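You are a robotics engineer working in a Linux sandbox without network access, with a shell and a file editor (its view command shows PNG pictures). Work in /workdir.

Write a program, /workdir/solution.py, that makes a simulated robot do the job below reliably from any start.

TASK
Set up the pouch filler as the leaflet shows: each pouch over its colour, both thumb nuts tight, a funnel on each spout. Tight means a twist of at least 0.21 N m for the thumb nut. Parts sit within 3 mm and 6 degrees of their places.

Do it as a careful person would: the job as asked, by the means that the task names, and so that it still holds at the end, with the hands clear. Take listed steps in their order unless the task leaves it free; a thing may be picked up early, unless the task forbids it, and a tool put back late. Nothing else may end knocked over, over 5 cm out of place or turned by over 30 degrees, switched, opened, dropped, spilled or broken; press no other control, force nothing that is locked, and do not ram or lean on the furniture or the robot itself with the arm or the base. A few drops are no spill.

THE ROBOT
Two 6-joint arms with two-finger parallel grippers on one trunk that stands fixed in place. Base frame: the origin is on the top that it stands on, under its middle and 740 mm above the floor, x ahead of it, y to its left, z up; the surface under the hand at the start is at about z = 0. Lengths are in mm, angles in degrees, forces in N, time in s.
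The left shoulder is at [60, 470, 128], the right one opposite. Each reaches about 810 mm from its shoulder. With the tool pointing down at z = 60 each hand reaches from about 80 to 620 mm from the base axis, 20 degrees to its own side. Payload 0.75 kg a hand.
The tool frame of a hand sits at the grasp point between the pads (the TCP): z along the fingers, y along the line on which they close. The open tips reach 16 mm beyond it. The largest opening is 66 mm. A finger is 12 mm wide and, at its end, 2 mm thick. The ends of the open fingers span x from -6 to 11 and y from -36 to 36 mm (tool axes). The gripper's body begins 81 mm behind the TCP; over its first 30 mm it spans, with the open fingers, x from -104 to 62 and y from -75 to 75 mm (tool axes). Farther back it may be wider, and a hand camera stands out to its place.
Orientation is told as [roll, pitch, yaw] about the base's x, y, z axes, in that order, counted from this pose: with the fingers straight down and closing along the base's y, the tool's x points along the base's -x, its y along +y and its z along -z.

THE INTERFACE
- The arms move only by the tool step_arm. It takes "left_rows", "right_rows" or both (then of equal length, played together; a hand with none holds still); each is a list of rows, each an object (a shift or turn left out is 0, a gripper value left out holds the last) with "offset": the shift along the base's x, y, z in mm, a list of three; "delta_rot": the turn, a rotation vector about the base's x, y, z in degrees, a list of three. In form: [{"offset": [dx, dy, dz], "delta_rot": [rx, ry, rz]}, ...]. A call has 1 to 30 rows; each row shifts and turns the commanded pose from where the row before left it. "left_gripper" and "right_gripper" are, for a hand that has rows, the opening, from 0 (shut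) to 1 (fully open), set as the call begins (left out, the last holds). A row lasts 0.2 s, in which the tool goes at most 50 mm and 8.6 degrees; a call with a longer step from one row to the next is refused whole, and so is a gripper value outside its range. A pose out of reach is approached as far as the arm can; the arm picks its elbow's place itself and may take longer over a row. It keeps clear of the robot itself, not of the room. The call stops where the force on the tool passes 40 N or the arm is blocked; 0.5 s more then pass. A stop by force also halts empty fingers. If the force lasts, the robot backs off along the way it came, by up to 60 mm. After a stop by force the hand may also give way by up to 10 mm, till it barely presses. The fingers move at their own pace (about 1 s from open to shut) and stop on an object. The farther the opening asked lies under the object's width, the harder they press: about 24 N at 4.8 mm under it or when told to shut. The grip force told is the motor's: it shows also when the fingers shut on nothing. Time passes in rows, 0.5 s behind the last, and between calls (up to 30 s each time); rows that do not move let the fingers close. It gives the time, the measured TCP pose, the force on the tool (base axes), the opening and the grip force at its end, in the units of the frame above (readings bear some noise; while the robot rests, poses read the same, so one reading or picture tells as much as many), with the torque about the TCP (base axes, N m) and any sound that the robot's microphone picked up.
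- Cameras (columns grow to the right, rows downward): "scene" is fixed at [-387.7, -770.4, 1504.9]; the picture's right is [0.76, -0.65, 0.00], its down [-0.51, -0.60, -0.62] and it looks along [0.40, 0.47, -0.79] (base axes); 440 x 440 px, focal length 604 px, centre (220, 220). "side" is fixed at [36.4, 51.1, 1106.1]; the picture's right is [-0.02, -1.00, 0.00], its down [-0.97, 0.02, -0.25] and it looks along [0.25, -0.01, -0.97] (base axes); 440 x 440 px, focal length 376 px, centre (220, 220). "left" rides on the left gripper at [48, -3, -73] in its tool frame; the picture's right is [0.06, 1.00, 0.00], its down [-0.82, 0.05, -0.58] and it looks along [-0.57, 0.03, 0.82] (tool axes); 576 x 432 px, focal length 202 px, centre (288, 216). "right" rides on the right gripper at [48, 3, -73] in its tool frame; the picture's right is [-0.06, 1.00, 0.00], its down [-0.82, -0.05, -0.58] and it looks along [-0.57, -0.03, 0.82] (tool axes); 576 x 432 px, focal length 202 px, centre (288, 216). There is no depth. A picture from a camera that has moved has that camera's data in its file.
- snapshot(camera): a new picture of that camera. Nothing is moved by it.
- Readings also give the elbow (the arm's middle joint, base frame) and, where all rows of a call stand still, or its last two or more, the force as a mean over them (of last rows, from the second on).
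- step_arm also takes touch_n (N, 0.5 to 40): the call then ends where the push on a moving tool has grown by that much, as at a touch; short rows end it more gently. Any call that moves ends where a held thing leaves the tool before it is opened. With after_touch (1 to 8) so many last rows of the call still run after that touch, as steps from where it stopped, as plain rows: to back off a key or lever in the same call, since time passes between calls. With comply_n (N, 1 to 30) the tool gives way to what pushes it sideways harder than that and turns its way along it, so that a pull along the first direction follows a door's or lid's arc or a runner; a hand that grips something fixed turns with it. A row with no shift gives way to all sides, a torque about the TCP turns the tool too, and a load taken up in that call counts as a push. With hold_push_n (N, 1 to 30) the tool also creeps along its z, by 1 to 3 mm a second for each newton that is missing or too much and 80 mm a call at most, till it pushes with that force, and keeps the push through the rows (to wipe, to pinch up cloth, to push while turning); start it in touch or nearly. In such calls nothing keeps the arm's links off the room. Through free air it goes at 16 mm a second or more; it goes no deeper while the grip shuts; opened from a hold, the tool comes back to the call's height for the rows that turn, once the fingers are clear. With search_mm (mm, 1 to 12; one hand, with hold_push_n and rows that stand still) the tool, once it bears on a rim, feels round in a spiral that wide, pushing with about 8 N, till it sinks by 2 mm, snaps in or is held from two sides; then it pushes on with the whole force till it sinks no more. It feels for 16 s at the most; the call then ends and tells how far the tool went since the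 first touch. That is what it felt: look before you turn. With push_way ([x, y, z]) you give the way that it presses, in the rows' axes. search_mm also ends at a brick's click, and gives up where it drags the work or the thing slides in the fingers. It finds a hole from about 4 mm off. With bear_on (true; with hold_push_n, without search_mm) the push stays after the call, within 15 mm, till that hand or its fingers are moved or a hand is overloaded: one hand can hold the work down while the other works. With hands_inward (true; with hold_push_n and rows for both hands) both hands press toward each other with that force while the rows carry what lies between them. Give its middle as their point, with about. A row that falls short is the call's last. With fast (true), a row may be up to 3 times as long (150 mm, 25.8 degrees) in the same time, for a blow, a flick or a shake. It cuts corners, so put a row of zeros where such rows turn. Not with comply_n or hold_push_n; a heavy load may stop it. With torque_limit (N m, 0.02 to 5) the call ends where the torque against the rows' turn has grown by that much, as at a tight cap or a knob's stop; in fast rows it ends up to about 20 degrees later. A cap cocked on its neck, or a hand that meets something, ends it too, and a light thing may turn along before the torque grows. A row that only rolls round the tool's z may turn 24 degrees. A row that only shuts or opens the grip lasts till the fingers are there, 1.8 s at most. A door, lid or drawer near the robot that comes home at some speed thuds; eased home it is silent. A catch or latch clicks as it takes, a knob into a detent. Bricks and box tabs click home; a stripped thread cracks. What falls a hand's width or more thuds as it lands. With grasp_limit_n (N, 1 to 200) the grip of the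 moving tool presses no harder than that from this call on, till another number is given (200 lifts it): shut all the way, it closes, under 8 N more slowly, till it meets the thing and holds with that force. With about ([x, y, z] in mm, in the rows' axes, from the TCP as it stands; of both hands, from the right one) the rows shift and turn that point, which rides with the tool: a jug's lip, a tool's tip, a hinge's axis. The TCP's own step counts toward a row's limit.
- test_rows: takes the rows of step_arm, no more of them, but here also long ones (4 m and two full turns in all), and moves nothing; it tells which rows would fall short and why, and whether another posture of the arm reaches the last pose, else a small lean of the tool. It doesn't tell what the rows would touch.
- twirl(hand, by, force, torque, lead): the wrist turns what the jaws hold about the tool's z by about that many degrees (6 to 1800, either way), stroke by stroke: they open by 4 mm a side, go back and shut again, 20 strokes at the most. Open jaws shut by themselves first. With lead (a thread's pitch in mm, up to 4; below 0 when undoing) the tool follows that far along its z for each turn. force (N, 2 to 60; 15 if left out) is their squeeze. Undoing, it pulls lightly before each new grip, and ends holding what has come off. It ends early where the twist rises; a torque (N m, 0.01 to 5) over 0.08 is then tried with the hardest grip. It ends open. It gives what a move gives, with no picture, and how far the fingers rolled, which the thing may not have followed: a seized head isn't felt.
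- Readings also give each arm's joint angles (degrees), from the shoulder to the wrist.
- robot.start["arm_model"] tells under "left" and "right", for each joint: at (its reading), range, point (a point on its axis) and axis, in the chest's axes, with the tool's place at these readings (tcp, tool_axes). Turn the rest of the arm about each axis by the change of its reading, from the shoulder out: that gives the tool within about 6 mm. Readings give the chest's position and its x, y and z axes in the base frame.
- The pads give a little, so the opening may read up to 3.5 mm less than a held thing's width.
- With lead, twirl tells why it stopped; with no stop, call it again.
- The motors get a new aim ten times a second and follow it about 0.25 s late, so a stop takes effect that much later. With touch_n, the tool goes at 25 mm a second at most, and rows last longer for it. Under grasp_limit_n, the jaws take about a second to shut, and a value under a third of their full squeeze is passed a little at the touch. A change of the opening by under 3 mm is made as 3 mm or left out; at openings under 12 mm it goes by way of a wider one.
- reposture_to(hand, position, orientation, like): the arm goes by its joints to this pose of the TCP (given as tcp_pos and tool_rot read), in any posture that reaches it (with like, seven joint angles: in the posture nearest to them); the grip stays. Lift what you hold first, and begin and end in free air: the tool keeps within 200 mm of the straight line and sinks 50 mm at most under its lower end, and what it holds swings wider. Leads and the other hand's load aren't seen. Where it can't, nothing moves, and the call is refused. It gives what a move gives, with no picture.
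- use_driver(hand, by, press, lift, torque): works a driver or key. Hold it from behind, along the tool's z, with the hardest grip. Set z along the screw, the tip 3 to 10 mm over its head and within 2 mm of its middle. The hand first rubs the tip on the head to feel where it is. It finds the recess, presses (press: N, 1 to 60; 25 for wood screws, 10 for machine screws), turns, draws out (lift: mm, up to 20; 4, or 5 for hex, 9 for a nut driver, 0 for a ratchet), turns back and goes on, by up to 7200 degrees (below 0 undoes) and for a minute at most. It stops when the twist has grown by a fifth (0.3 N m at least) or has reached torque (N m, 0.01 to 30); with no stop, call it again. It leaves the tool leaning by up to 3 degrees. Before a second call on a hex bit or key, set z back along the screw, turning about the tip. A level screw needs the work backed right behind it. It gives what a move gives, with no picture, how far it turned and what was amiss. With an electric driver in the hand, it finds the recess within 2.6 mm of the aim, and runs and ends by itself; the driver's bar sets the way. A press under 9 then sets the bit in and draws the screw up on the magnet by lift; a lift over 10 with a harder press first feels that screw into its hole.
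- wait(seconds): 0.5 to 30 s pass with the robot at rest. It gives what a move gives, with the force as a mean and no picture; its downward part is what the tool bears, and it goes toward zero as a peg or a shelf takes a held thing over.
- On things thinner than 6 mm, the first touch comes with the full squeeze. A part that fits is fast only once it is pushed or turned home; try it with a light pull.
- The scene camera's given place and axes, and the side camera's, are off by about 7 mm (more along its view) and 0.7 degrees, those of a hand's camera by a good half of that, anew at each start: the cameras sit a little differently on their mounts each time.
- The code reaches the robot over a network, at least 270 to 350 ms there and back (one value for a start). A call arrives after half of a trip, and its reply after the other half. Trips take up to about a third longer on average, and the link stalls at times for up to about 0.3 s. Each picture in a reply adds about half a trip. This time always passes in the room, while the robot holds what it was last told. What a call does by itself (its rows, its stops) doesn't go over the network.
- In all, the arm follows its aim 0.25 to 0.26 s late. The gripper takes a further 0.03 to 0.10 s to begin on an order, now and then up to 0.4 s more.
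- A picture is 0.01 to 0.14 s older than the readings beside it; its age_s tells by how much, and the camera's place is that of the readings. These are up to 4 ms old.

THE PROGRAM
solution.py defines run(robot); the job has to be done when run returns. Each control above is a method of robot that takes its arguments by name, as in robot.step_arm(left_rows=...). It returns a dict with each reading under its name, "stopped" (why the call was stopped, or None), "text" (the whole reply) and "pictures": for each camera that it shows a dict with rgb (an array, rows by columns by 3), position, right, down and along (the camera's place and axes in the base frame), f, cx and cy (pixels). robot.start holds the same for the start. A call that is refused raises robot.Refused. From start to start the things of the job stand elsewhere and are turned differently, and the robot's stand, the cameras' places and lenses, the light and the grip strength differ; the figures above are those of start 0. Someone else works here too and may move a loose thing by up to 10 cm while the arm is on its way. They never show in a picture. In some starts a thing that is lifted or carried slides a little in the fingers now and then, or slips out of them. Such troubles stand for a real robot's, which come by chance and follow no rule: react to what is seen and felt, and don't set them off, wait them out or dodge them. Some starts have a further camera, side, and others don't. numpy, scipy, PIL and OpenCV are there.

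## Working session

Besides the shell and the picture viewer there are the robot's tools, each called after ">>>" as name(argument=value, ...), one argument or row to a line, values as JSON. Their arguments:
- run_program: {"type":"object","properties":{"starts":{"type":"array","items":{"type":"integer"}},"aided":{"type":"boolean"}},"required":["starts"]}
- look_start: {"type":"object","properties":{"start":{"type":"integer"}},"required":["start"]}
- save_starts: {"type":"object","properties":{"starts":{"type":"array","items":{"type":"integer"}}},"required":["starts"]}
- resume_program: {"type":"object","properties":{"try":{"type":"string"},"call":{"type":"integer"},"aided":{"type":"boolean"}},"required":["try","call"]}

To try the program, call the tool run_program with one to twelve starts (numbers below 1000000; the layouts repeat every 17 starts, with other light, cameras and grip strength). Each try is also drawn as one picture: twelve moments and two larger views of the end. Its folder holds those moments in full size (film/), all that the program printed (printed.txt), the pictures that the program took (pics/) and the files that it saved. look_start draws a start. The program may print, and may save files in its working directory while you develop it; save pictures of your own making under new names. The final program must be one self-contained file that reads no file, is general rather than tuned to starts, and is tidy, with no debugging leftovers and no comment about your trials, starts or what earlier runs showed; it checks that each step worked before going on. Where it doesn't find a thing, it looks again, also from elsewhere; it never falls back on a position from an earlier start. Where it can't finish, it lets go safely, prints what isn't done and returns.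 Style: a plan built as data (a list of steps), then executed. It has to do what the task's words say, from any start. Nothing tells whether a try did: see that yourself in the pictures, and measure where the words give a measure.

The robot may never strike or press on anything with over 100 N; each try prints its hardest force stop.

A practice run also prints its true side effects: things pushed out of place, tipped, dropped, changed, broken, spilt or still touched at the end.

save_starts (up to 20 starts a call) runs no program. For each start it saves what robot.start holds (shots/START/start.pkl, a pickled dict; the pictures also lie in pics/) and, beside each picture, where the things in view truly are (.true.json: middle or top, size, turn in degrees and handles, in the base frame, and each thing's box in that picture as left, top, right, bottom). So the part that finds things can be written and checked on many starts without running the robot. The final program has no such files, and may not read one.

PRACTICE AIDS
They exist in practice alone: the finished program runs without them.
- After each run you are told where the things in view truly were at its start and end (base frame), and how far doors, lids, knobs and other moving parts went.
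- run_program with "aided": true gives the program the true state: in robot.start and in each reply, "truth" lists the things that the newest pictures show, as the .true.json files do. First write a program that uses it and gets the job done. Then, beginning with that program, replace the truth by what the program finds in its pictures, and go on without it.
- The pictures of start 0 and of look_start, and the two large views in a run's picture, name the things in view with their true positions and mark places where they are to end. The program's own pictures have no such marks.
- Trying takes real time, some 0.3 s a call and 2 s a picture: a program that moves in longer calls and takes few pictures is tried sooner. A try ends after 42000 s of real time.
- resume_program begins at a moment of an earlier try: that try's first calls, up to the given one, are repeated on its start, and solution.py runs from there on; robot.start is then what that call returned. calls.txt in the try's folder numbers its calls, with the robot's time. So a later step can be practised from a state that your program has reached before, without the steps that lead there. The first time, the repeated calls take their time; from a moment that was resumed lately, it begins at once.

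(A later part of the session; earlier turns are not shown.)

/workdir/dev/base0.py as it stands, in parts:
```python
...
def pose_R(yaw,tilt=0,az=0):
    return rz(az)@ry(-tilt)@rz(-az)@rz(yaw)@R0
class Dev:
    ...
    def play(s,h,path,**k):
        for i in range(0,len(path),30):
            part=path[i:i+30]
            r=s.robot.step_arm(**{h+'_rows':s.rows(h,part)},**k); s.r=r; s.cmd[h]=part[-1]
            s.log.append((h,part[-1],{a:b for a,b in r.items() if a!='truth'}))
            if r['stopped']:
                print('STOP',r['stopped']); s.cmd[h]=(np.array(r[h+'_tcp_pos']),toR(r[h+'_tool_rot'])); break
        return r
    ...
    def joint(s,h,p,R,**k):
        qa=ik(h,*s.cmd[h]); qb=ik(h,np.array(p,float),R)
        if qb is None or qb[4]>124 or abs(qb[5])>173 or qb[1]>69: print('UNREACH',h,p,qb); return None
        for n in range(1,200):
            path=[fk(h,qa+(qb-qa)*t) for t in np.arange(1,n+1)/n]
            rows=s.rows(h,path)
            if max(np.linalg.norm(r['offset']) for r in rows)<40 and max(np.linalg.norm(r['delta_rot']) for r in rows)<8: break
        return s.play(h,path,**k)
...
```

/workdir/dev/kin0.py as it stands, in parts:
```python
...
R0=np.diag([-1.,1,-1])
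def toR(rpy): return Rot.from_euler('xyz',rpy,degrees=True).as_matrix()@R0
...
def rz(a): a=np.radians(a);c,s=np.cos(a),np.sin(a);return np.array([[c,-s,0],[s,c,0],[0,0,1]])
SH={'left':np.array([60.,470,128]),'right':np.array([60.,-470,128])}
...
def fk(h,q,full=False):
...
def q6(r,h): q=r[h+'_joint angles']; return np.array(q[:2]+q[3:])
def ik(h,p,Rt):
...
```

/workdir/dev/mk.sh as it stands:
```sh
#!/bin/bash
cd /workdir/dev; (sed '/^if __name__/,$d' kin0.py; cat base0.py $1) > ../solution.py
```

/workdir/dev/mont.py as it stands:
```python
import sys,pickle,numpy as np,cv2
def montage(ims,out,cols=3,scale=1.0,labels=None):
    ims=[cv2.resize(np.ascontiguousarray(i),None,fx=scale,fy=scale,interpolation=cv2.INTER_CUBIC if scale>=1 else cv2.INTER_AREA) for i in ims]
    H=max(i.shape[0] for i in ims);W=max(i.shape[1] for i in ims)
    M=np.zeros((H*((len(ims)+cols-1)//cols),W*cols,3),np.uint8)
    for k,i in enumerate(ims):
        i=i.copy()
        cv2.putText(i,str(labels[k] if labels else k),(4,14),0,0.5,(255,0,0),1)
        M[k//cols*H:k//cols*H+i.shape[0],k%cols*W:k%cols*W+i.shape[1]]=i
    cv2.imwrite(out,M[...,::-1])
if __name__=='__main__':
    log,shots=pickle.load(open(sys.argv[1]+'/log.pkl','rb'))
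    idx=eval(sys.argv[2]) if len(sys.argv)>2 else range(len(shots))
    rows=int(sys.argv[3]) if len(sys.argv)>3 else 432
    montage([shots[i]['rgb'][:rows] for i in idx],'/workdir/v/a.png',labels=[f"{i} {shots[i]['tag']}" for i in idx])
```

View /workdir/v/a.png

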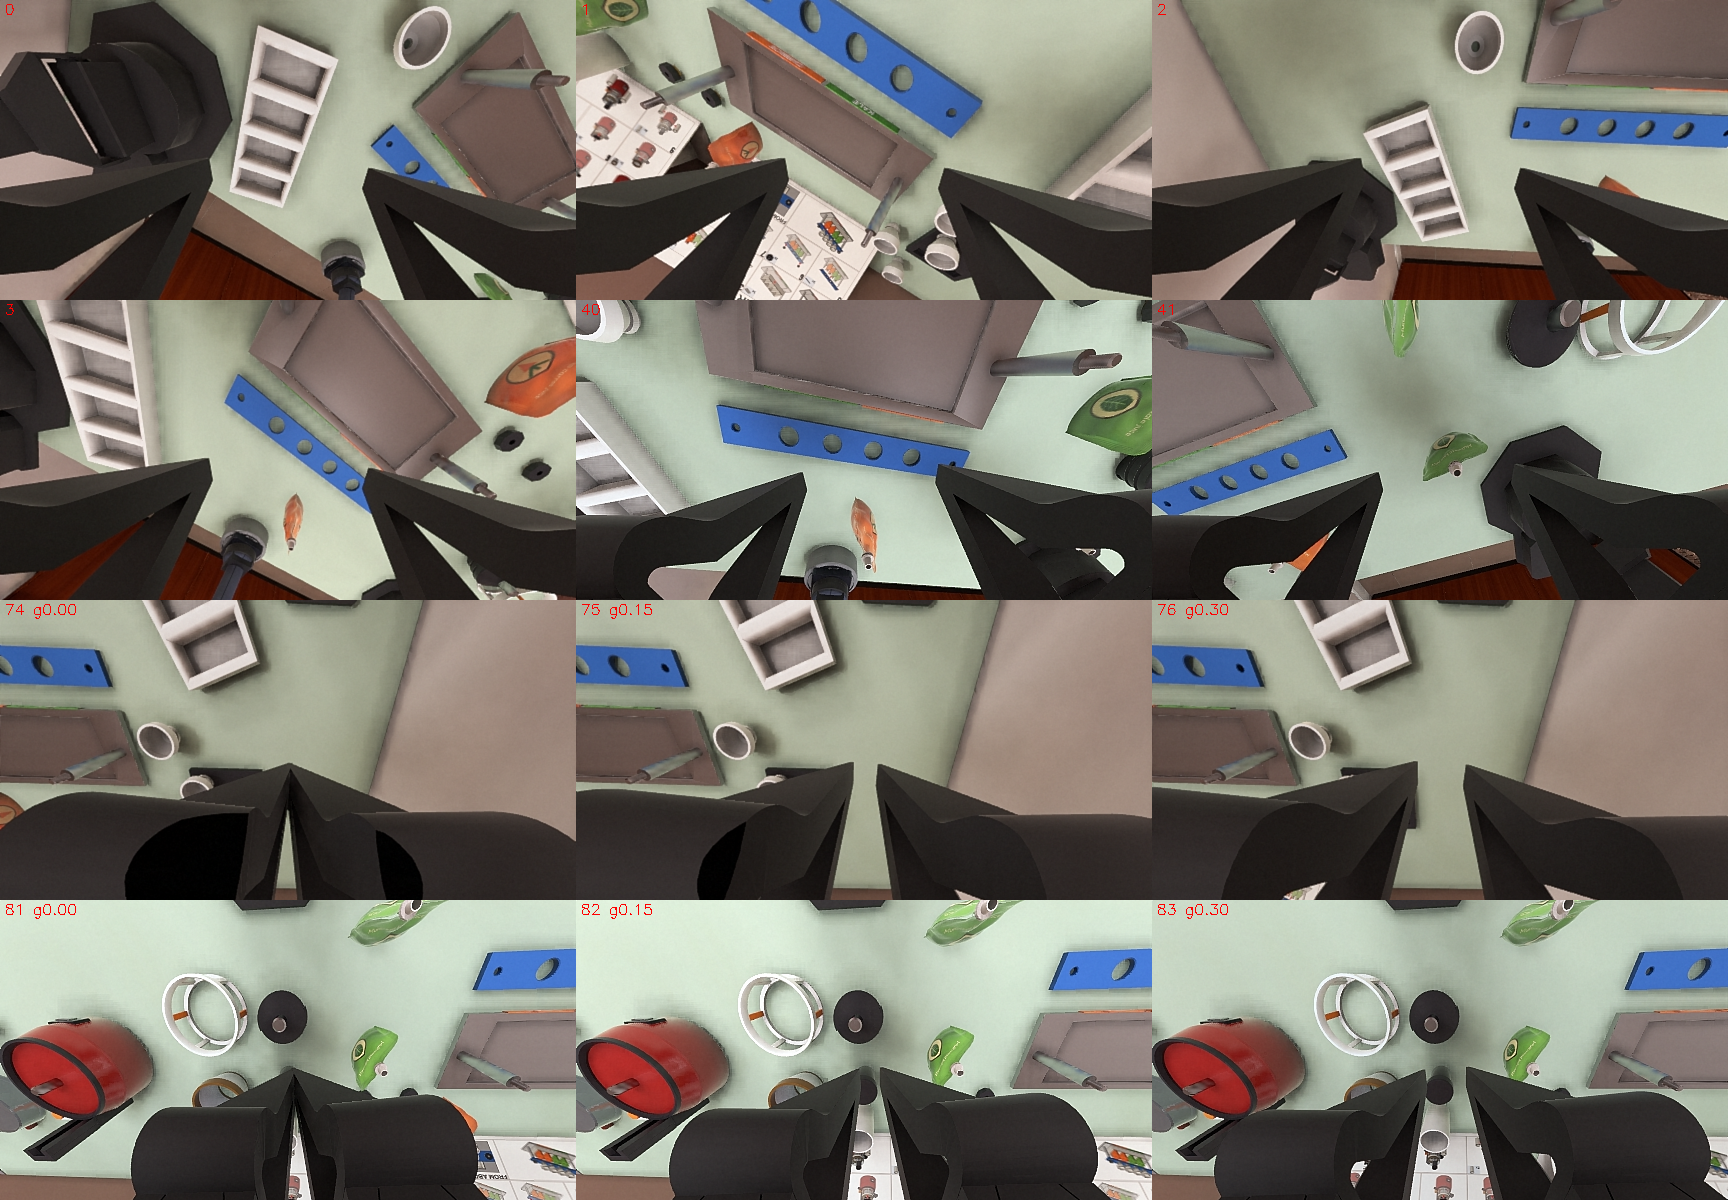

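```bash
cd /workdir/dev; cat > fit0.py <<'E'
import numpy as np, cv2, pickle
from kin0 import *
from scipy.optimize import least_squares
def rv(v): return Rot.from_rotvec(v,degrees=True).as_matrix()
class Cam:
    def __init__(s,C,R,f,cx,cy): s.C=np.array(C,float); s.R=R; s.f=f; s.c=np.array([cx-.5,cy-.5])
    def proj(s,P):
        X=(P-s.C)@s.R.T
        return X[...,:2]/np.maximum(X[...,2:],1)*s.f+s.c,X[...,2]
    def moved(s,x): return Cam(s.C+x[:3],s.R@rv(x[3:6]).T,s.f,*(s.c+.5))
    def ray(s,uv):
        uv=np.asarray(uv,float); return np.concatenate([(uv-s.c)/s.f,np.ones(uv.shape[:-1]+(1,))],-1)@s.R
    def plane(s,uv,z):
        d=s.ray(uv); return s.C+d*((z-s.C[2])/d[...,2:])
def cam_of(p):
    R=np.array([p['right'],p['down'],p['along']]); U,_,V=np.linalg.svd(R)
    return Cam(p['position'],U@V,p['f'],p['cx'],p['cy'])
def chroma(rgb):
    im=rgb.astype(np.float32); L=np.log(cv2.GaussianBlur(im,(0,0),0.7)+8)
    u=L[...,0]-L[...,1]; v=L[...,2]-L[...,1]; g=im.mean(2)
    m=(g>70)&(u<0.03)&(u>-0.25)&(v<-0.03)&(v>-0.4)
    u0,v0,g0=np.median(u[m]),np.median(v[m]),np.median(g[m])
    return im,u-u0,v-v0,g/g0
def box_edges(lx,ly,z0,z1,step=6):
    P=[];T=[];A=[];B=[]
    for ax,(a,b) in enumerate(((lx,ly),(ly,lx))):
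        e=np.eye(3)[ax]; o=np.eye(3)[1-ax]
        n=max(2,int(a/step))
        for t in (np.arange(n)+.5)/n-.5:
            for sg in(-1,1):
                for z,nz in((z0,-1),(z1,1)):
                    P.append(e*a*t+o*b/2*sg+[0,0,z]);T.append(e);A.append(o*sg);B.append([0,0,nz])
    return [np.array(x,float) for x in(P,T,A,B)]
def ring_edges(c,r,z,nz,sg,n=16):
    a=np.arange(n)*2*np.pi/n; d=np.stack([np.cos(a),np.sin(a),0*a],1)
    return [d*r+[c[0],c[1],z],np.cross([0,0,1],d),d*sg,np.tile([0,0,nz*1.],(n,1))]
def cat(L): return [np.concatenate(x) for x in zip(*L)]
def samp(im,uv): return cv2.remap(im,uv[...,0].astype(np.float32),uv[...,1].astype(np.float32),cv2.INTER_LINEAR,borderMode=cv2.BORDER_REPLICATE)
def search(cam,im,ins,outs,valid,P,T,A,B,rng):
    V=cam.C-P; sil=((A*V).sum(1)>0)!=((B*V).sum(1)>0)
    uv,z=cam.proj(P); t=cam.proj(P+T*.1)[0]-uv; n=np.stack([-t[:,1],t[:,0]],1); n/=np.linalg.norm(n,axis=1,keepdims=True)+1e-12
    n*=np.sign(((cam.proj(P+(A+B)*.1)[0]-uv)*n).sum(1))[:,None]
    H,W=ins.shape
    ok=sil&(z>20)&(uv[:,0]>3)&(uv[:,0]<W-4)&(uv[:,1]>3)&(uv[:,1]<H-4)
    idx=np.nonzero(ok)[0]
    if len(idx)==0: return idx,np.zeros((0,2)),np.zeros((0,2))
    uv=uv[idx];n=n[idx]
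    s=np.arange(-rng-3,rng+3.01,.5); pts=uv[:,None]+s[None,:,None]*n[:,None]
    c=samp(im,pts); g=np.zeros(c.shape[:2]); g[:,1:-1]=np.linalg.norm(c[:,2:]-c[:,:-2],axis=2)
    i_=samp(ins,pts); o_=samp(outs,pts); va=samp(valid,pts)
    gate=np.zeros_like(g); gate[:,5:-5]=i_[:,:-10]*o_[:,10:]*va[:,:-10]*va[:,10:]
    sc=g*gate*np.exp(-.5*(s/(rng*1.0))**2); k=np.clip(sc.argmax(1),3,len(s)-4); r=np.arange(len(k))
    good=(gate[r,k]>.4)&(g[r,k]>4)
    w=np.stack([g[r,k+j] for j in range(-3,4)],1); w=np.maximum(w-.5*w.max(1,keepdims=True),0)**1
    off=s[k]+(w*np.arange(-3,4)*.5).sum(1)/(w.sum(1)+1e-9)
    return idx[good],(uv+n*off[:,None])[good],n[good]
def sig(x): return (1/(1+np.exp(-np.clip(x,-30,30)))).astype(np.float32)
def classes(rgb):
    im,u,v,g=chroma(rgb)
    table=sig((.13-np.abs(u+v+.02))/.03)*sig((.25-np.abs(u-v))/.05)*sig((g-.33)/.03)
    blue=sig((v-u-.55)/.1)
    stand=sig((u+v-.2)/.04)*sig((.3-np.abs(u-v))/.05)*sig((g-.3)/.03)
    return im,{'table':table,'blue':blue,'stand':stand}
E
cat > ba1.py <<'E'
from fit0 import *
import sys
from scipy.sparse import lil_matrix
from mont import montage
D0=dict(bl=336,bw=44,bh=10,hp=56,hr=12,sp=150,sr=5,sl=335,sw=131,sh=14,f=202.4)
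def models(D):
    br=[box_edges(336,44,0,1)]; br[0][0]*=[D['bl']/336,D['bw']/44,D['bh']]
    for k in(-1.5,-.5,.5,1.5):
        br+= [ring_edges((k*D['hp'],0),D['hr'],D['bh'],1,-1),ring_edges((k*D['hp'],0),D['hr'],0,-1,-1)]
    for k in(-1,1):
        br+= [ring_edges((k*D['sp'],0),D['sr'],D['bh'],1,-1,8),ring_edges((k*D['sp'],0),D['sr'],0,-1,-1,8)]
    st=box_edges(335,131,0,1); st[0]*=[D['sl']/335,D['sw']/131,D['sh']]
    return {'blue':cat(br),'stand':st}
def place(M,pose):
    R=rz(pose[2]); return [M[0]@R.T+[pose[0],pose[1],0]]+[m@R.T for m in M[1:]]
def fit_pic(pic,poses,D,cam=None,first=True):
    im,cl=classes(pic['rgb']); M=models(D); W={k:place(M[k],poses[k]) for k in M}
    valid=np.ones(im.shape[:2],np.float32); cam=cam or cam_of(pic)
    for rng in ((25,18,12,8,5,3,2) if first else (3,2)):
        obs={k:search(cam,im,cl[k],cl['table'],valid,*W[k],rng) for k in W}
        if sum(len(o[0]) for o in obs.values())<40: return None
        def res(x):
            c=cam.moved(x); return np.concatenate([((c.proj(W[k][0][o[0]])[0]-o[1])*o[2]).sum(1) for k,o in obs.items()]+[x*.05])
        r=least_squares(res,np.zeros(6),loss='cauchy',f_scale=max(.4,rng/5)); cam=cam.moved(r.x)
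    return cam,obs,np.median(np.abs(r.fun))
if __name__=='__main__':
    log,S=pickle.load(open(sys.argv[1]+'/log.pkl','rb'))
    S=[s for s in S if s['cam'] in SH and not s['tag']]
    T={t['name']:t for s in S for t in s['truth']}
    poses={'blue':T['blue bridge']['centre'][:2]+[T['blue bridge']['yaw']],'stand':T['filling stand']['centre'][:2]+[T['filling stand']['yaw']]}
    D=dict(D0); F=[fit_pic(s,poses,D) for s in S]
    keys=list(D)
    for it in range(2):
        use=[i for i,f in enumerate(F) if f and f[2]<(.8 if it==0 else .3) and min(len(o[0]) for o in f[1].values())>25]
        def unpack(x): return {k:D[k]+x[j] for j,k in enumerate(keys)},{'blue':np.array(poses['blue'])+x[len(keys):len(keys)+3],'stand':poses['stand']}
        ng=len(keys)+3
        def res(x):
            d,ps=unpack(x); M=models(d); W={k:place(M[k],ps[k]) for k in M}; out=[]
            for j,i in enumerate(use):
                c=F[i][0].moved(x[ng+6*j:ng+6*j+6]); c.f=d['f']
                out+=[((c.proj(W[k][0][o[0]])[0]-o[1])*o[2]).sum(1) for k,o in F[i][1].items()]
            return np.concatenate(out+[[(d['bl']-336)*30,(d['sl']-335)*30]])
        ns=[sum(len(o[0]) for o in F[i][1].values()) for i in use]; J=lil_matrix((sum(ns)+2,ng+6*len(use))); J[:,:ng]=1; a=0
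        for j,n in enumerate(ns): J[a:a+n,ng+6*j:ng+6*j+6]=1; a+=n
        r=least_squares(res,np.zeros(ng+6*len(use)),jac_sparsity=J,loss='soft_l1',f_scale=.3,x_scale='jac',max_nfev=25)
        D,poses=unpack(r.x); print(len(use),{k:round(float(v),2) for k,v in D.items()},np.round(poses['blue'],2),np.median(abs(r.fun)))
        for j,i in enumerate(use):
            c=F[i][0].moved(r.x[ng+6*j:ng+6*j+6]); c.f=D['f']; F[i]=fit_pic(S[i],poses,D,c,False)
    out=[]
    for i in use:
        s=S[i]; c0=cam_of(s); c=F[i][0]
        out.append(dict(h=s['cam'],read=s['read'],cmd=s['cmd'],C0=c0.C,R0=c0.R,C=c.C,R=c.R,res=F[i][2],i=i))
    pickle.dump(out,open(sys.argv[1]+'/cams.pkl','wb'))
    for o in out[:6]+out[-6:]: print(o['h'],np.round(o['C']-o['C0'],1),np.round(Rot.from_matrix(o['R'].T@o['R0']).as_rotvec(degrees=True),2),round(o['res'],2))
E
time python3 ba1.py ../runs/004_start4
```

```text
70 {'bl': 336.1, 'bw': 44.07, 'bh': 8.2, 'hp': 57.06, 'hr': 12.85, 'sp': 150.19, 'sr': 5.41, 'sl': 334.56, 'sw': 130.02, 'sh': 11.71, 'f': 202.77} [238.78  -5.1  -89.98] 0.1644583052196349
69 {'bl': 336.12, 'bw': 44.04, 'bh': 7.94, 'hp': 57.12, 'hr': 12.95, 'sp': 150.16, 'sr': 5.48, 'sl': 334.57, 'sw': 129.87, 'sh': 11.3, 'f': 202.9} [238.65  -5.09 -89.98] 0.16843972904663182
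left [ 8.4  5.4 -3.2] [ 0.38  3.59 -1.71] 0.18
left [16.3  6.  -8.4] [ 2.05  0.17 -0.35] 0.11
left [ -0.7   7.4 -12. ] [ 0.    2.92 -1.27] 0.23
left [ 1.4 -0.9 -9. ] [ 0.87  2.07 -1.71] 0.14
left [-0.9 -2.5 -8.6] [ 0.83  1.82 -1.58] 0.14
left [-2.3  3.6 -9.9] [ 0.58  2.21 -1.74] 0.17
right [ 1.7 -4.7 -1.4] [-2.08 -3.22  2.5 ] 0.18
right [ 7.7 -3.4  5.6] [-2.72 -2.58  2.48] 0.14
right [ 0.4 -1.1 -0.8] [-2.77 -2.41  1.85] 0.13
right [2.4 6.6 2.6] [-2.1  -2.04  1.73] 0.21
right [ 0.6  0.5 -0.6] [-2.71 -1.83  0.88] 0.15
right [ 12.2 -10.8  -6. ] [-2.82  0.05  2.76] 0.2
real	0m19.362s
user	0m25.437s
sys	0m0.301s
```

```bash
cd /workdir/dev; python3 ba1.py ../runs/004_start12 | head -2; python3 ba1.py ../runs/004_start7 | head -2; cat > err1.py <<'E'
from fit0 import *
np.set_printoptions(precision=2,suppress=True,linewidth=200)
def grav(h,q):
    p,R,ax,pts=fk(h,q,True); el,wr=pts[2],pts[3]
    ms=[(1,(SH[h]+el)/2,0.8),(2,el*.6+wr*.4,0.6),(3,el*.15+wr*.85,0.4),(4,wr+R[:,2]*50,0.2),(5,wr+R[:,2]*100-R[:,0]*10,0.7)]
    t=np.zeros(6)
    for j0,c,m in ms:
        for j in range(j0+1): t[j]+=np.cross(c-pts[j],[0,0,-9.81*m])@ax[j]/1000
    return t
def run(f,mode,show=False):
  A=pickle.load(open(f'../runs/{f}/cams.pkl','rb'))
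  for h in SH:
    O=[o for o in A if o['h']==h]
    for o in O:
        o['p']=np.array(o['read'][h+'_tcp_pos']); o['Rt']=toR(o['read'][h+'_tool_rot']); o['q']=ik(h,o['p'],o['Rt']); o['g']=grav(h,o['q'])
        qc=ik(h,*o['cmd']); o['dq']=qc-o['q']
        o['m']=o['Rt'].T@(o['C0']-o['p']); o['mR']=o['R0']@o['Rt']
    m=np.mean([o['m'] for o in O],0); mR=Rot.from_matrix([o['mR'] for o in O]).mean().as_matrix()
    def res(x):
        out=[]
        for o in O:
            dq=x[:6].copy()
            if 'g' in mode: dq+=x[12:18]*o['g']
            if 's' in mode: dq+=x[18:24]*np.tanh(o['g']/.03)
            if 'd' in mode: dq+=x[24:30]*np.tanh(o['dq']/.05)
            p,R=fk(h,o['q']+dq)
            if 'b' in mode: p=SH[h]+rv(x[33:36])@(p-SH[h])+x[30:33]; R=rv(x[33:36])@R
            C=p+R@(m+x[6:9]); Rc=mR@rv(x[9:12]).T@R.T
            out.append(np.r_[o['C']-C,Rot.from_matrix(o['R'].T@Rc).as_rotvec(degrees=True)*4])
        return np.r_[np.ravel(out),x*.05]
    r=least_squares(res,np.zeros(36),loss='soft_l1'); e=r.fun[:-36].reshape(-1,6)
    print(f,h,mode,'rms',np.sqrt((e**2).mean(0))/[1,1,1,4,4,4])
    if show: print('   m',m,'off',r.x[:6],'mount',r.x[6:12],'\n   g',r.x[12:18],'s',r.x[18:24],'d',r.x[24:30],'b',r.x[30:])
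if __name__=='__main__':
  for f in ['004_start4','004_start12','004_start7']:
    for mode in ['','g','gs','gd']: run(f,mode)
    run(f,'gsdb',True)
E
python3 err1.py
```

```text
67 {'bl': 336.08, 'bw': 43.97, 'bh': 8.71, 'hp': 57.08, 'hr': 12.93, 'sp': 150.11, 'sr': 5.58, 'sl': 334.79, 'sw': 130.2, 'sh': 12.2, 'f': 202.49} [190.48 -17.78 -84.56] 0.1675234994820886
67 {'bl': 336.18, 'bw': 43.97, 'bh': 8.67, 'hp': 57.15, 'hr': 13.02, 'sp': 150.14, 'sr': 5.61, 'sl': 334.71, 'sw': 130.0, 'sh': 12.06, 'f': 202.5} [190.4  -17.77 -84.53] 0.1751021935854233
66 {'bl': 336.1, 'bw': 43.99, 'bh': 8.17, 'hp': 57.04, 'hr': 12.69, 'sp': 150.19, 'sr': 5.24, 'sl': 334.3, 'sw': 129.85, 'sh': 11.79, 'f': 201.94} [ 198.77   22.96 -109.45] 0.1403612990230157
65 {'bl': 336.11, 'bw': 43.98, 'bh': 8.05, 'hp': 57.14, 'hr': 12.83, 'sp': 150.22, 'sr': 5.29, 'sl': 334.24, 'sw': 129.63, 'sh': 11.41, 'f': 201.88} [ 198.62   22.95 -109.49] 0.14479021730866143
004_start4 left  rms [3.74 2.17 1.46 0.27 0.6  0.19]
004_start4 right  rms [4.27 1.76 2.89 0.19 0.82 0.2 ]
004_start4 left g rms [3.64 2.27 1.47 0.29 0.59 0.15]
004_start4 right g rms [4.1  1.93 2.44 0.21 0.76 0.22]
004_start4 left gs rms [3.63 2.28 1.46 0.29 0.59 0.15]
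004_start4 right gs rms [4.1  1.93 2.44 0.21 0.75 0.22]
004_start4 left gd rms [3.7  2.27 1.5  0.29 0.56 0.14]
004_start4 right gd rms [4.09 1.94 2.43 0.21 0.75 0.22]
004_start4 left gsdb rms [2.27 1.47 1.32 0.17 0.41 0.06]
   m [ 47.95  -2.88 -72.85] off [ 0.11  0.88 -0.46  0.49  1.78 -0.56] mount [-7.53  0.34  7.29 -0.07 -0.2   0.64] 
   g [-0.    0.    0.18  0.88  0.21 -0.09] s [-0.    0.88 -0.46 -0.11 -0.06 -0.17] d [-0.02  0.05 -0.31 -0.02 -0.   -0.  ] b [ 6.61  4.17  0.01 -1.25 -0.27 -0.12]
004_start4 right gsdb rms [3.77 1.4  1.43 0.17 0.67 0.12]
   m [ 47.55   2.79 -73.77] off [ 0.67  0.97  0.96 -3.61  0.48 -1.41] mount [-0.42 -2.2  -9.23  0.29 -0.1   0.39] 
   g [-0.   -0.02 -0.38  1.11  0.28  4.4 ] s [ 0.    0.97  0.96 -0.07 -0.03 -0.11] d [ 0.   -0.01 -0.02  0.02  0.04  0.01] b [ 4.39  2.57 -3.68  1.52 -0.24  0.67]
004_start12 left  rms [4.75 2.47 2.94 0.27 0.94 0.09]
004_start12 right  rms [1.76 4.33 2.47 0.29 0.17 0.2 ]
004_start12 left g rms [4.74 2.45 2.93 0.27 0.94 0.09]
004_start12 right g rms [1.84 4.3  2.41 0.26 0.17 0.18]
004_start12 left gs rms [4.74 2.45 2.93 0.27 0.94 0.09]
004_start12 right gs rms [1.83 4.33 2.43 0.24 0.17 0.18]
004_start12 left gd rms [4.75 2.42 2.92 0.27 0.93 0.09]
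004_start12 right gd rms [1.83 4.3  2.42 0.25 0.17 0.18]
004_start12 left gsdb rms [4.75 1.88 2.8  0.26 0.98 0.09]
   m [ 47.69  -2.88 -72.63] off [ 0.68  0.8   0.28 -2.99 -0.82 -0.34] mount [-4.88 -0.04  5.2  -0.13  0.26  0.61] 
   g [-0.    0.02 -0.07  1.58  0.09  3.86] s [-0.    0.8   0.28 -0.11  0.03 -0.18] d [-0.04 -0.01 -0.02  0.03 -0.05 -0.1 ] b [-0.1  -1.16  0.83 -1.6  -0.82 -0.69]
004_start12 right gsdb rms [0.95 1.86 1.28 0.18 0.22 0.12]
   m [ 47.79   2.98 -73.73] off [-0.95  0.95  0.14  4.28 -0.68 -2.13] mount [ 2.17 -1.27 -4.89  0.09  0.07 -0.95] 
   g [-0.   -0.02 -0.19  0.46  0.18 -8.26] s [ 0.    0.95  0.14 -0.04  0.02  0.19] d [-0.01  0.09  0.13 -0.01  0.07  0.  ] b [-8.9  -1.1  -0.72  1.59 -0.32 -0.95]
004_start7 left  rms [3.47 2.01 2.17 0.24 0.57 0.15]
004_start7 right  rms [1.93 2.77 1.36 0.23 0.28 0.14]
004_start7 left g rms [3.37 2.02 2.09 0.24 0.54 0.15]
004_start7 right g rms [1.9  2.85 1.11 0.19 0.27 0.12]
004_start7 left gs rms [3.37 2.03 2.09 0.23 0.54 0.15]
004_start7 right gs rms [1.88 2.87 1.1  0.2  0.27 0.12]
004_start7 left gd rms [3.33 2.01 1.94 0.24 0.54 0.15]
004_start7 right gd rms [1.87 2.86 1.11 0.19 0.25 0.13]
004_start7 left gsdb rms [3.34 1.87 1.3  0.23 0.49 0.1 ]
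   m [ 47.57  -3.03 -72.61] off [ 0.31  0.46 -0.66 -3.31  0.53  1.82] mount [ 0.99 -3.25  3.24  0.19  0.01  0.81] 
   g [ 0.    0.    0.24  0.23 -0.31 -2.51] s [ 0.    0.46 -0.66  0.03  0.02  0.03] d [ 0.01  0.04  0.07  0.04 -0.   -0.01] b [-2.   -2.61 -0.75 -0.83  0.31 -0.33]
004_start7 right gsdb rms [1.35 1.53 0.8  0.12 0.24 0.08]
   m [ 47.75   3.08 -73.76] off [ 0.36  1.14  0.14 -2.16 -2.16 -0.23] mount [-3.3  -0.96 10.37 -0.31  0.3   0.39] 
   g [ 0.    0.01 -0.03  1.18  0.07  0.89] s [-0.    1.14  0.14  0.02  0.04 -0.08] d [0.07 0.01 0.07 0.01 0.02 0.04] b [-6.02  0.42  1.5   1.37 -0.81  0.35]
```

```bash
cd /workdir/dev; cat > err2.py <<'E'
from err1 import *
def load(f,h):
    O=[o for o in pickle.load(open(f'../runs/{f}/cams.pkl','rb')) if o['h']==h]
    for o in O:
        o['p']=np.array(o['read'][h+'_tcp_pos']); o['Rt']=toR(o['read'][h+'_tool_rot']); o['q']=ik(h,o['p'],o['Rt']); o['g']=grav(h,o['q'])
        qc=ik(h,*o['cmd']); o['dq']=qc-o['q']
        o['m']=o['Rt'].T@(o['C0']-o['p']); o['mR']=o['R0']@o['Rt']
    return O
def fit(O,h,mode):
    m=np.mean([o['m'] for o in O],0); mR=Rot.from_matrix([o['mR'] for o in O]).mean().as_matrix()
    def res(x):
        out=[]
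        for o in O:
            dq=x[:6].copy()
            if 'g' in mode: dq+=x[12:18]*o['g']
            if 's' in mode: dq+=x[18:24]*np.tanh(o['g']/.03)
            if 'd' in mode: dq+=x[24:30]*np.tanh(o['dq']/.05)
            p,R=fk(h,o['q']+dq)
            if 'b' in mode: p=SH[h]+rv(x[33:36])@(p-SH[h])+x[30:33]; R=rv(x[33:36])@R
            C=p+R@(m+x[6:9]); Rc=mR@rv(x[9:12]).T@R.T
            out.append(np.r_[o['C']-C,Rot.from_matrix(o['R'].T@Rc).as_rotvec(degrees=True)*4])
        return np.r_[np.ravel(out),x*.03]
    r=least_squares(res,np.zeros(36),loss='soft_l1'); r=least_squares(res,r.x,loss='cauchy'); return r.x,r.fun[:-36].reshape(-1,6)/[1,1,1,4,4,4]
if __name__=='__main__':
  for f in ['004_start4','004_start12','004_start7']:
    for h in SH:
        O=load(f,h); x,e=fit(O,h,'gb'); k=np.linalg.norm(e[:,:3],axis=1); O=[o for o,kk in zip(O,k) if kk<7]
        print(f,h,'kept',len(O),'of',len(k))
        for mode in ['','g','b','gb','gbd','gbs']:
            x,e=fit(O,h,mode); print('  %4s'%mode,np.sqrt((e**2).mean(0)),end='')
            if mode in('gb',): print(' off',x[:6],'mnt',x[6:12],'g',x[12:18],'b',x[30:],end='')
            print()
E
python3 err2.py
```

```text
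004_start4 left kept 34 of 35
       [3.4  1.58 1.3  0.25 0.57 0.18]
     g [3.36 1.63 1.29 0.26 0.57 0.14]
     b [1.96 1.23 1.22 0.15 0.39 0.07]
    gb [1.94 1.27 1.22 0.15 0.38 0.05] off [ 0.07  1.27 -1.29  0.59  1.8  -0.62] mnt [-7.78  0.41  6.96 -0.08 -0.18  0.63] g [ 0.   -0.01  0.17  0.08 -0.08 -4.34] b [ 6.48  4.22 -0.62 -0.67 -0.1  -0.07]
   gbd [1.93 1.28 1.21 0.15 0.39 0.05]
   gbs [1.94 1.26 1.21 0.15 0.38 0.06]
004_start4 right kept 32 of 34
       [1.69 1.78 1.61 0.16 0.37 0.21]
     g [1.68 1.87 1.27 0.18 0.35 0.24]
     b [1.68 1.94 0.87 0.13 0.25 0.06]
    gb [1.67 1.96 0.84 0.13 0.25 0.06] off [ 0.67  1.12  0.85 -3.56  0.61 -1.49] mnt [-0.52 -2.39 -5.55  0.31 -0.08  0.46] g [-0.    0.02 -0.14  0.57  0.31  0.65] b [ 5.08  3.2  -1.33  1.17 -0.08  0.67]
   gbd [1.66 1.96 0.83 0.12 0.25 0.06]
   gbs [1.67 1.92 0.85 0.14 0.24 0.05]
004_start12 left kept 30 of 32
       [1.6  1.92 0.88 0.22 0.3  0.09]
     g [1.59 1.89 0.87 0.23 0.3  0.09]
     b [1.49 1.89 0.86 0.23 0.25 0.07]
    gb [1.48 1.81 0.86 0.24 0.24 0.07] off [ 0.62  0.88  0.2  -2.97 -0.71 -0.49] mnt [-4.76  0.22  3.98 -0.13  0.24  0.54] g [-0.    0.02 -0.02  0.64  0.02  0.56] b [-1.29 -1.78 -0.34 -0.87 -0.46 -0.62]
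   gbd [1.53 1.82 0.87 0.24 0.24 0.07]
   gbs [1.45 1.78 0.86 0.24 0.25 0.07]
004_start12 right kept 32 of 35
       [1.73 1.56 0.81 0.12 0.17 0.13]
     g [1.94 1.21 0.48 0.13 0.17 0.13]
     b [1.   0.73 0.42 0.12 0.14 0.08]
    gb [0.98 0.68 0.46 0.11 0.13 0.07] off [-0.66  0.47  0.15  4.32 -0.69 -1.74] mnt [ 2.18 -1.05 -4.62  0.11  0.05 -0.74] g [-0.    0.02 -0.08  0.21 -0.18 -1.81] b [-4.02 -2.45 -1.44  0.93  0.01 -0.66]
   gbd [0.94 0.64 0.46 0.11 0.13 0.07]
   gbs [0.98 0.67 0.46 0.11 0.13 0.07]
004_start7 left kept 29 of 33
       [1.5  1.34 1.6  0.18 0.29 0.14]
     g [1.52 1.34 1.5  0.17 0.31 0.13]
     b [1.51 1.48 1.13 0.17 0.27 0.11]
    gb [1.5  1.46 1.09 0.17 0.27 0.11] off [ 0.39  0.17 -1.09 -3.11  0.51  1.87] mnt [ 0.96 -3.18  2.63  0.21  0.08  0.71] g [-0.    0.01  0.23  0.01 -0.21  0.1 ] b [-0.   -2.37 -1.35 -0.18  0.42 -0.37]
   gbd [1.48 1.47 1.09 0.16 0.28 0.1 ]
   gbs [1.5  1.46 1.09 0.17 0.28 0.1 ]
004_start7 right kept 32 of 32
       [1.98 3.14 1.28 0.23 0.29 0.12]
     g [1.93 3.25 1.2  0.16 0.3  0.11]
     b [1.42 2.07 0.92 0.12 0.24 0.09]
    gb [1.45 1.91 0.84 0.12 0.23 0.08] off [ 0.42  2.08  0.75 -2.13 -1.95 -0.24] mnt [-3.46 -1.14  9.93 -0.32  0.33  0.52] g [ 0.   -0.01 -0.16  0.77  0.14  0.01] b [-5.04  0.88 -0.13  1.17 -0.72  0.43]
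   gbd [1.39 1.84 0.83 0.12 0.23 0.08]
   gbs [1.46 1.89 0.81 0.11 0.23 0.08]
```

```bash
cd /workdir/dev; cat > err3.py <<'E'
from err2 import *
from ba1 import *
import os
D=dict(bl=336,bw=44,bh=8.3,hp=57.1,hr=12.9,sp=150.1,sr=5.5,sl=334.6,sw=130,sh=12,f=202.4)
BP={'004_start4':[238.7,-5.1,-90],'004_start12':[190.4,-17.8,-84.55],'004_start7':[198.7,22.95,-109.47]}
def prep(f):
    log,S=pickle.load(open(f'../runs/{f}/log.pkl','rb')); S=[s for s in S if s['cam'] in SH and not s['tag']]
    poses={'blue':np.array(BP[f])+[1,0,0],'stand':[358,-5,-90]}; M=models(D); W={k:place(M[k],poses[k]) for k in M}
    out={}
    for h in SH:
        O=load(f,h)
        for o in O:
            c=Cam(o['C']+[1,0,0],o['R'],202.4,288,216); c,obs,r=fit_pic(S[o['i']],poses,D,c,False)
            o['P']=np.concatenate([W[k][0][v[0]] for k,v in obs.items()]); o['uv']=np.concatenate([v[1] for v in obs.values()]); o['n']=np.concatenate([v[2] for v in obs.values()])
            e=((c.proj(o['P'])[0]-o['uv'])*o['n']).sum(1); k=abs(e)<.8
            for a in('P','uv','n'): o[a]=o[a][k]
            o['own']=np.sqrt((e[k]**2).mean())
        out[h]=O
    return out
def fit3(O,h,mode):
    m=np.mean([o['m'] for o in O],0); mR=Rot.from_matrix([o['mR'] for o in O]).mean().as_matrix()
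    def res(x,split=False):
        out=[]
        for o in O:
            dq=x[:6].copy()
            if 'g' in mode: dq+=x[12:18]*o['g']
            if 's' in mode: dq+=x[18:24]*np.tanh(o['g']/.03)
            if 'd' in mode: dq+=x[24:30]*np.tanh(o['dq']/.05)
            if 'k' in mode: dq+=x[36:42]*(o['q']-[50,10,80,0,90,0])/100
            p,R=fk(h,o['q']+dq)
            if 'b' in mode: p=SH[h]+rv(x[33:36])@(p-SH[h]); R=rv(x[33:36])@R
            if 't' in mode: p=p+x[30:33]
            c=Cam(p+R@(m+x[6:9]),mR@rv(x[9:12]).T@R.T,202.4,288,216)
            out.append(((c.proj(o['P'])[0]-o['uv'])*o['n']).sum(1))
        if split: return np.array([np.sqrt((e**2).mean()) for e in out])
        return np.concatenate(out+[x*.1])
    r=least_squares(res,np.zeros(42),loss='soft_l1',f_scale=.5,max_nfev=15); return r.x,res(r.x,True)
if __name__=='__main__':
  for f in BP:
    A=prep(f)
    for h in SH:
        O=A[h]; x,e=fit3(O,h,'gbt'); O=[o for o,k in zip(O,e) if k<1]; print(f,h,len(O),'own',np.median([o['own'] for o in O]).round(3))
        for mode in ['','t','b','bt','gt','gbt','gbtd','gbts','gbtk']:
            x,e=fit3(O,h,mode); print('  %s %.3f'%(mode,np.median(e)),end='')
            if mode=='gbt': X=x
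        x=X;print('\n    off',x[:6],'mnt',x[6:12],'g',x[12:18],'b',x[30:36])
E
time python3 err3.py
```

```text
004_start4 left 34 own 0.242
   0.488  t 0.339  b 0.486  bt 0.332  gt 0.329  gbt 0.314  gbtd 0.437  gbts 0.326  gbtk 0.309
    off [-0.09  0.41 -1.17  0.5   1.99 -0.82] mnt [-9.63  0.36  6.81 -0.12  0.1   0.78] g [ 0.   -0.01  0.17 -0.1  -0.32  0.79] b [ 4.89  1.57 -3.48 -0.31 -0.01  0.1 ]
004_start4 right 31 own 0.278
   0.539  t 0.368  b 0.499  bt 0.353  gt 0.574  gbt 0.359  gbtd 0.348  gbts 0.365  gbtk 0.347
    off [ 0.47  0.86  0.17 -3.45  0.55 -1.58] mnt [-1.52 -2.36 -5.51  0.3   0.05  0.21] g [ 0.   -0.04 -0.1  -0.01 -0.   -1.6 ] b [ 1.54  2.04 -0.93  0.09  0.25  0.48]
004_start12 left 31 own 0.276
   0.447  t 0.336  b 0.431  bt 0.338  gt 0.343  gbt 0.338  gbtd 0.365  gbts 0.335  gbtk 0.328
    off [ 0.51  0.21  0.23 -2.98 -0.88 -0.67] mnt [-5.05  0.25  4.3  -0.14  0.24  0.63] g [-0.   -0.01 -0.05  0.19  0.25 -0.48] b [-2.7  -1.54  0.24  0.04  0.05 -0.47]
004_start12 right 33 own 0.264
   0.534  t 0.318  b 0.436  bt 0.307  gt 0.351  gbt 0.309  gbtd 0.315  gbts 0.306  gbtk 0.307
    off [-0.75  1.21 -0.82  4.43 -0.72 -1.91] mnt [ 1.   -1.26 -1.64  0.09  0.19 -0.73] g [-0.   -0.04  0.02  0.35  0.3  -0.83] b [-5.6  -4.68  2.33  0.63 -0.03 -0.77]
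004_start7 left 33 own 0.253
   0.460  t 0.321  b 0.461  bt 0.309  gt 0.336  gbt 0.317  gbtd 0.294  gbts 0.317  gbtk 0.321
    off [ 0.43  0.82  0.54 -3.06  0.3   1.89] mnt [ 1.51 -3.61  3.97  0.18  0.05  0.57] g [-0.   -0.04 -0.14  0.34  0.45 -2.  ] b [ 1.22 -0.58  0.5  -0.4   0.06 -0.45]
004_start7 right 29 own 0.209
   0.494  t 0.303  b 0.484  bt 0.297  gt 0.300  gbt 0.297  gbtd 0.277  gbts 0.279  gbtk 0.271
    off [ 0.33 -0.05  0.32 -2.02 -2.02 -0.47] mnt [-3.04 -1.39  4.89 -0.36  0.42  0.53] g [-0.    0.02  0.01 -0.86 -0.76 -0.19] b [-4.21  2.24 -3.59 -0.51 -0.05  0.33]
real	1m54.317s
user	3m8.939s
sys	0m0.872s
```

```bash
cd /workdir/dev; cat > fr1.py <<'E'
from err1 import *
import matplotlib; matplotlib.use('Agg'); import matplotlib.pyplot as plt
fig,ax=plt.subplots(4,6,figsize=(18,9))
for row,(f,h) in enumerate([('004_start4','left'),('004_start4','right'),('004_start12','left'),('004_start7','right')]):
    log,S=pickle.load(open(f'../runs/{f}/log.pkl','rb')); S=[s for s in S if s['cam']==h and not s['tag']]
    Q=np.array([q6(s['read'],h) for s in S]); C=np.array([ik(h,*s['cmd']) for s in S])
    for j in range(6): ax[row,j].plot(np.clip(np.diff(C[:,j]),-40,40),(C-Q)[1:,j],'.'); ax[row,j].set_ylim(-1.5,1.5); ax[row,j].grid()
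plt.tight_layout(); plt.savefig('/workdir/v/a.png',dpi=80)
E
python3 fr1.py
```

```text
Traceback (most recent call last):
  File "/workdir/dev/fr1.py", line 2, in <module>
    import matplotlib; matplotlib.use('Agg'); import matplotlib.pyplot as plt
    ^^^^^^^^^^^^^^^^^
ModuleNotFoundError: No module named 'matplotlib'
```

View /workdir/v/a.png

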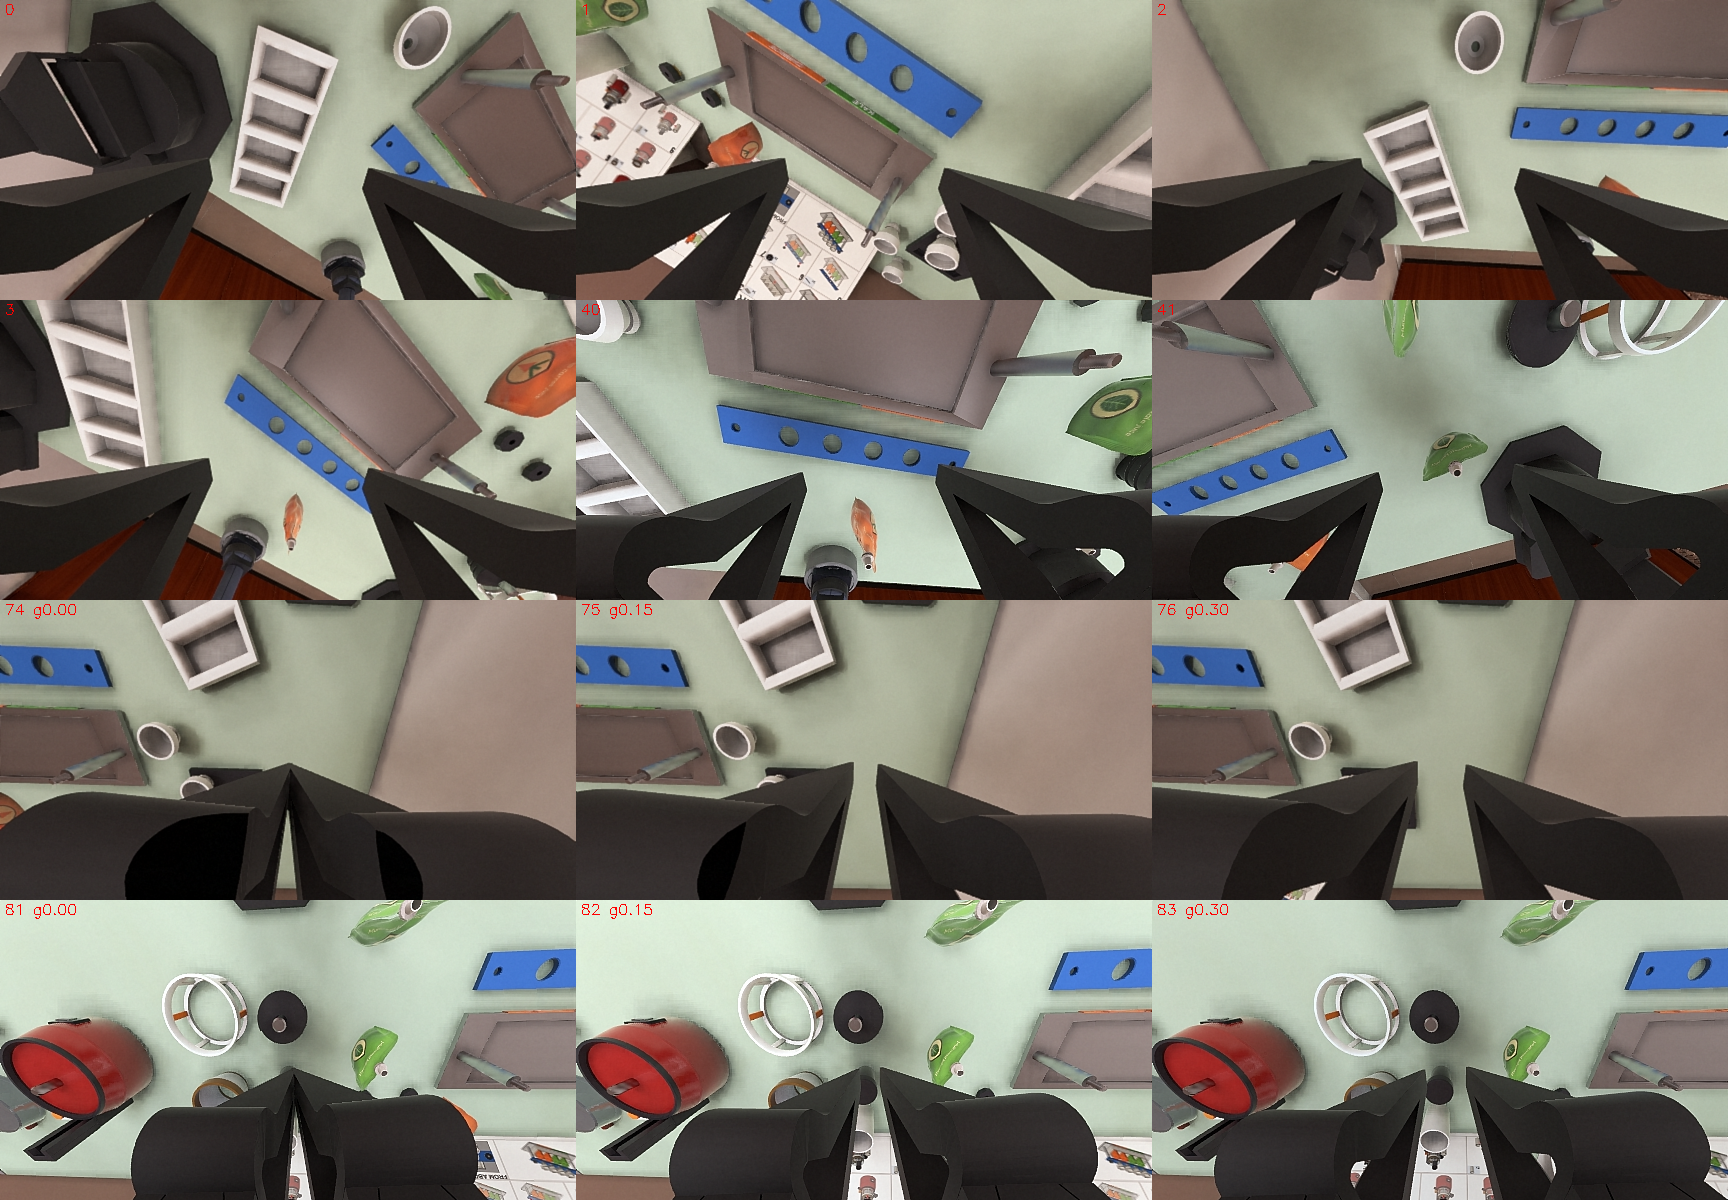

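```bash
cd /workdir/dev; cat > fr1.py <<'E'
from err1 import *
for f in ['004_start4','004_start12','004_start7']:
  log,SS=pickle.load(open(f'../runs/{f}/log.pkl','rb'))
  for h in SH:
    S=[s for s in SS if s['cam']==h and not s['tag']]
    Q=np.array([q6(s['read'],h) for s in S]); C=np.array([ik(h,*s['cmd']) for s in S])
    d=np.diff(C,axis=0); e=(C-Q)[1:]
    print(f,h,' | '.join('+%.2f(%.2f) -%.2f(%.2f)'.replace('+%','%').replace('-%','%')%(np.median(e[d[:,j]>3,j]),np.std(e[d[:,j]>3,j]),np.median(e[d[:,j]<-3,j]),np.std(e[d[:,j]<-3,j])) for j in range(6)))
E
python3 fr1.py
cat > exp3.py <<'E'
def run(robot):
    np.set_printoptions(precision=2,suppress=True,linewidth=200)
    d=Dev(robot); h='left'
    d.joint('right',[280,-430,300],pose_R(0))
    def show(t):
        r=d.r; qc=ik(h,*d.cmd[h]); p=np.array(r[h+'_tcp_pos']); q=ik(h,p,toR(r[h+'_tool_rot']))
        print(t,'cmd',qc-q0,'read',q-q0,'p',p-p0,'F',r[h+'_force'],r['time'])
    p0=np.array([330,150,200.]); q0=ik(h,p0,pose_R(-45))
    d.joint(h,p0,pose_R(-45)); show('arr')
    for i in range(3): d.r=robot.wait(seconds=1); show('wait')
    for a in [.1,.2,.3,.4,.5,.6,.8,1,1.2,1.0,.8,.6,.4,.2,0,-.2,-.4,-.6,-.8,-1,-1.2]:
        d.play(h,[fk(h,q0+a)]); show('%.1f'%a)
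    for k in range(3):
        d.play(h,[fk(h,q0+(-1)**k*3)]); 
        amp=np.array([.5,.8,1.2,1,1,1])
        d.play(h,[fk(h,q0+amp*a) for a in (1.5,-1.3,1.1,-.9,.7,-.5,.3,-.15,0)]); show('dither')
    for k in range(4):
        d.play(h,[fk(h,q0+(-1)**k*3)]); d.play(h,[fk(h,q0)]); show('back')
        for i in range(5):
            e=q0-ik(h,np.array(d.r[h+'_tcp_pos']),toR(d.r[h+'_tool_rot']))
            d.play(h,[fk(h,ik(h,*d.cmd[h])+e)]); show('  it')
E
./mk.sh exp3.py
```

```text
004_start4 left -0.15(0.49) -0.28(0.77) | -0.76(0.95) -1.57(0.92) | 1.98(1.56) 1.59(1.32) | 0.50(1.07) -0.76(0.96) | -1.95(1.33) -1.77(2.64) | 0.16(0.66) -0.31(1.51)
004_start4 right -0.06(0.19) -0.20(0.26) | -0.08(0.81) -1.23(0.62) | 0.20(0.75) -0.30(1.21) | -0.01(0.38) -0.30(0.44) | -0.02(1.02) -0.56(0.89) | 0.05(0.26) -0.20(0.31)
004_start12 left -0.58(0.52) -0.70(0.38) | 0.53(1.84) -0.94(0.75) | 0.75(0.88) 1.16(3.20) | 0.31(0.52) -0.10(0.82) | -0.49(2.33) -2.11(1.10) | -1.17(0.43) -1.49(1.08)
004_start12 right 0.24(0.25) -0.01(0.29) | -0.79(1.41) -1.68(0.70) | 1.43(0.76) 1.55(2.63) | 0.43(0.79) -0.10(0.59) | -1.96(1.82) -1.02(1.09) | 0.21(0.72) 0.12(0.35)
004_start7 left 0.15(11.00) -0.08(0.53) | 0.11(1.99) -1.73(1.16) | 1.31(2.30) -0.00(3.79) | 0.31(0.88) -0.60(7.10) | -0.35(1.47) -1.19(0.83) | 0.11(0.90) -0.39(29.56)
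004_start7 right 0.40(0.54) 0.44(0.50) | -0.29(0.99) -0.90(0.74) | 0.46(0.98) -0.30(1.89) | -0.23(1.14) -0.30(1.01) | -1.09(1.41) -0.71(1.01) | 0.58(0.56) 0.55(1.05)
```

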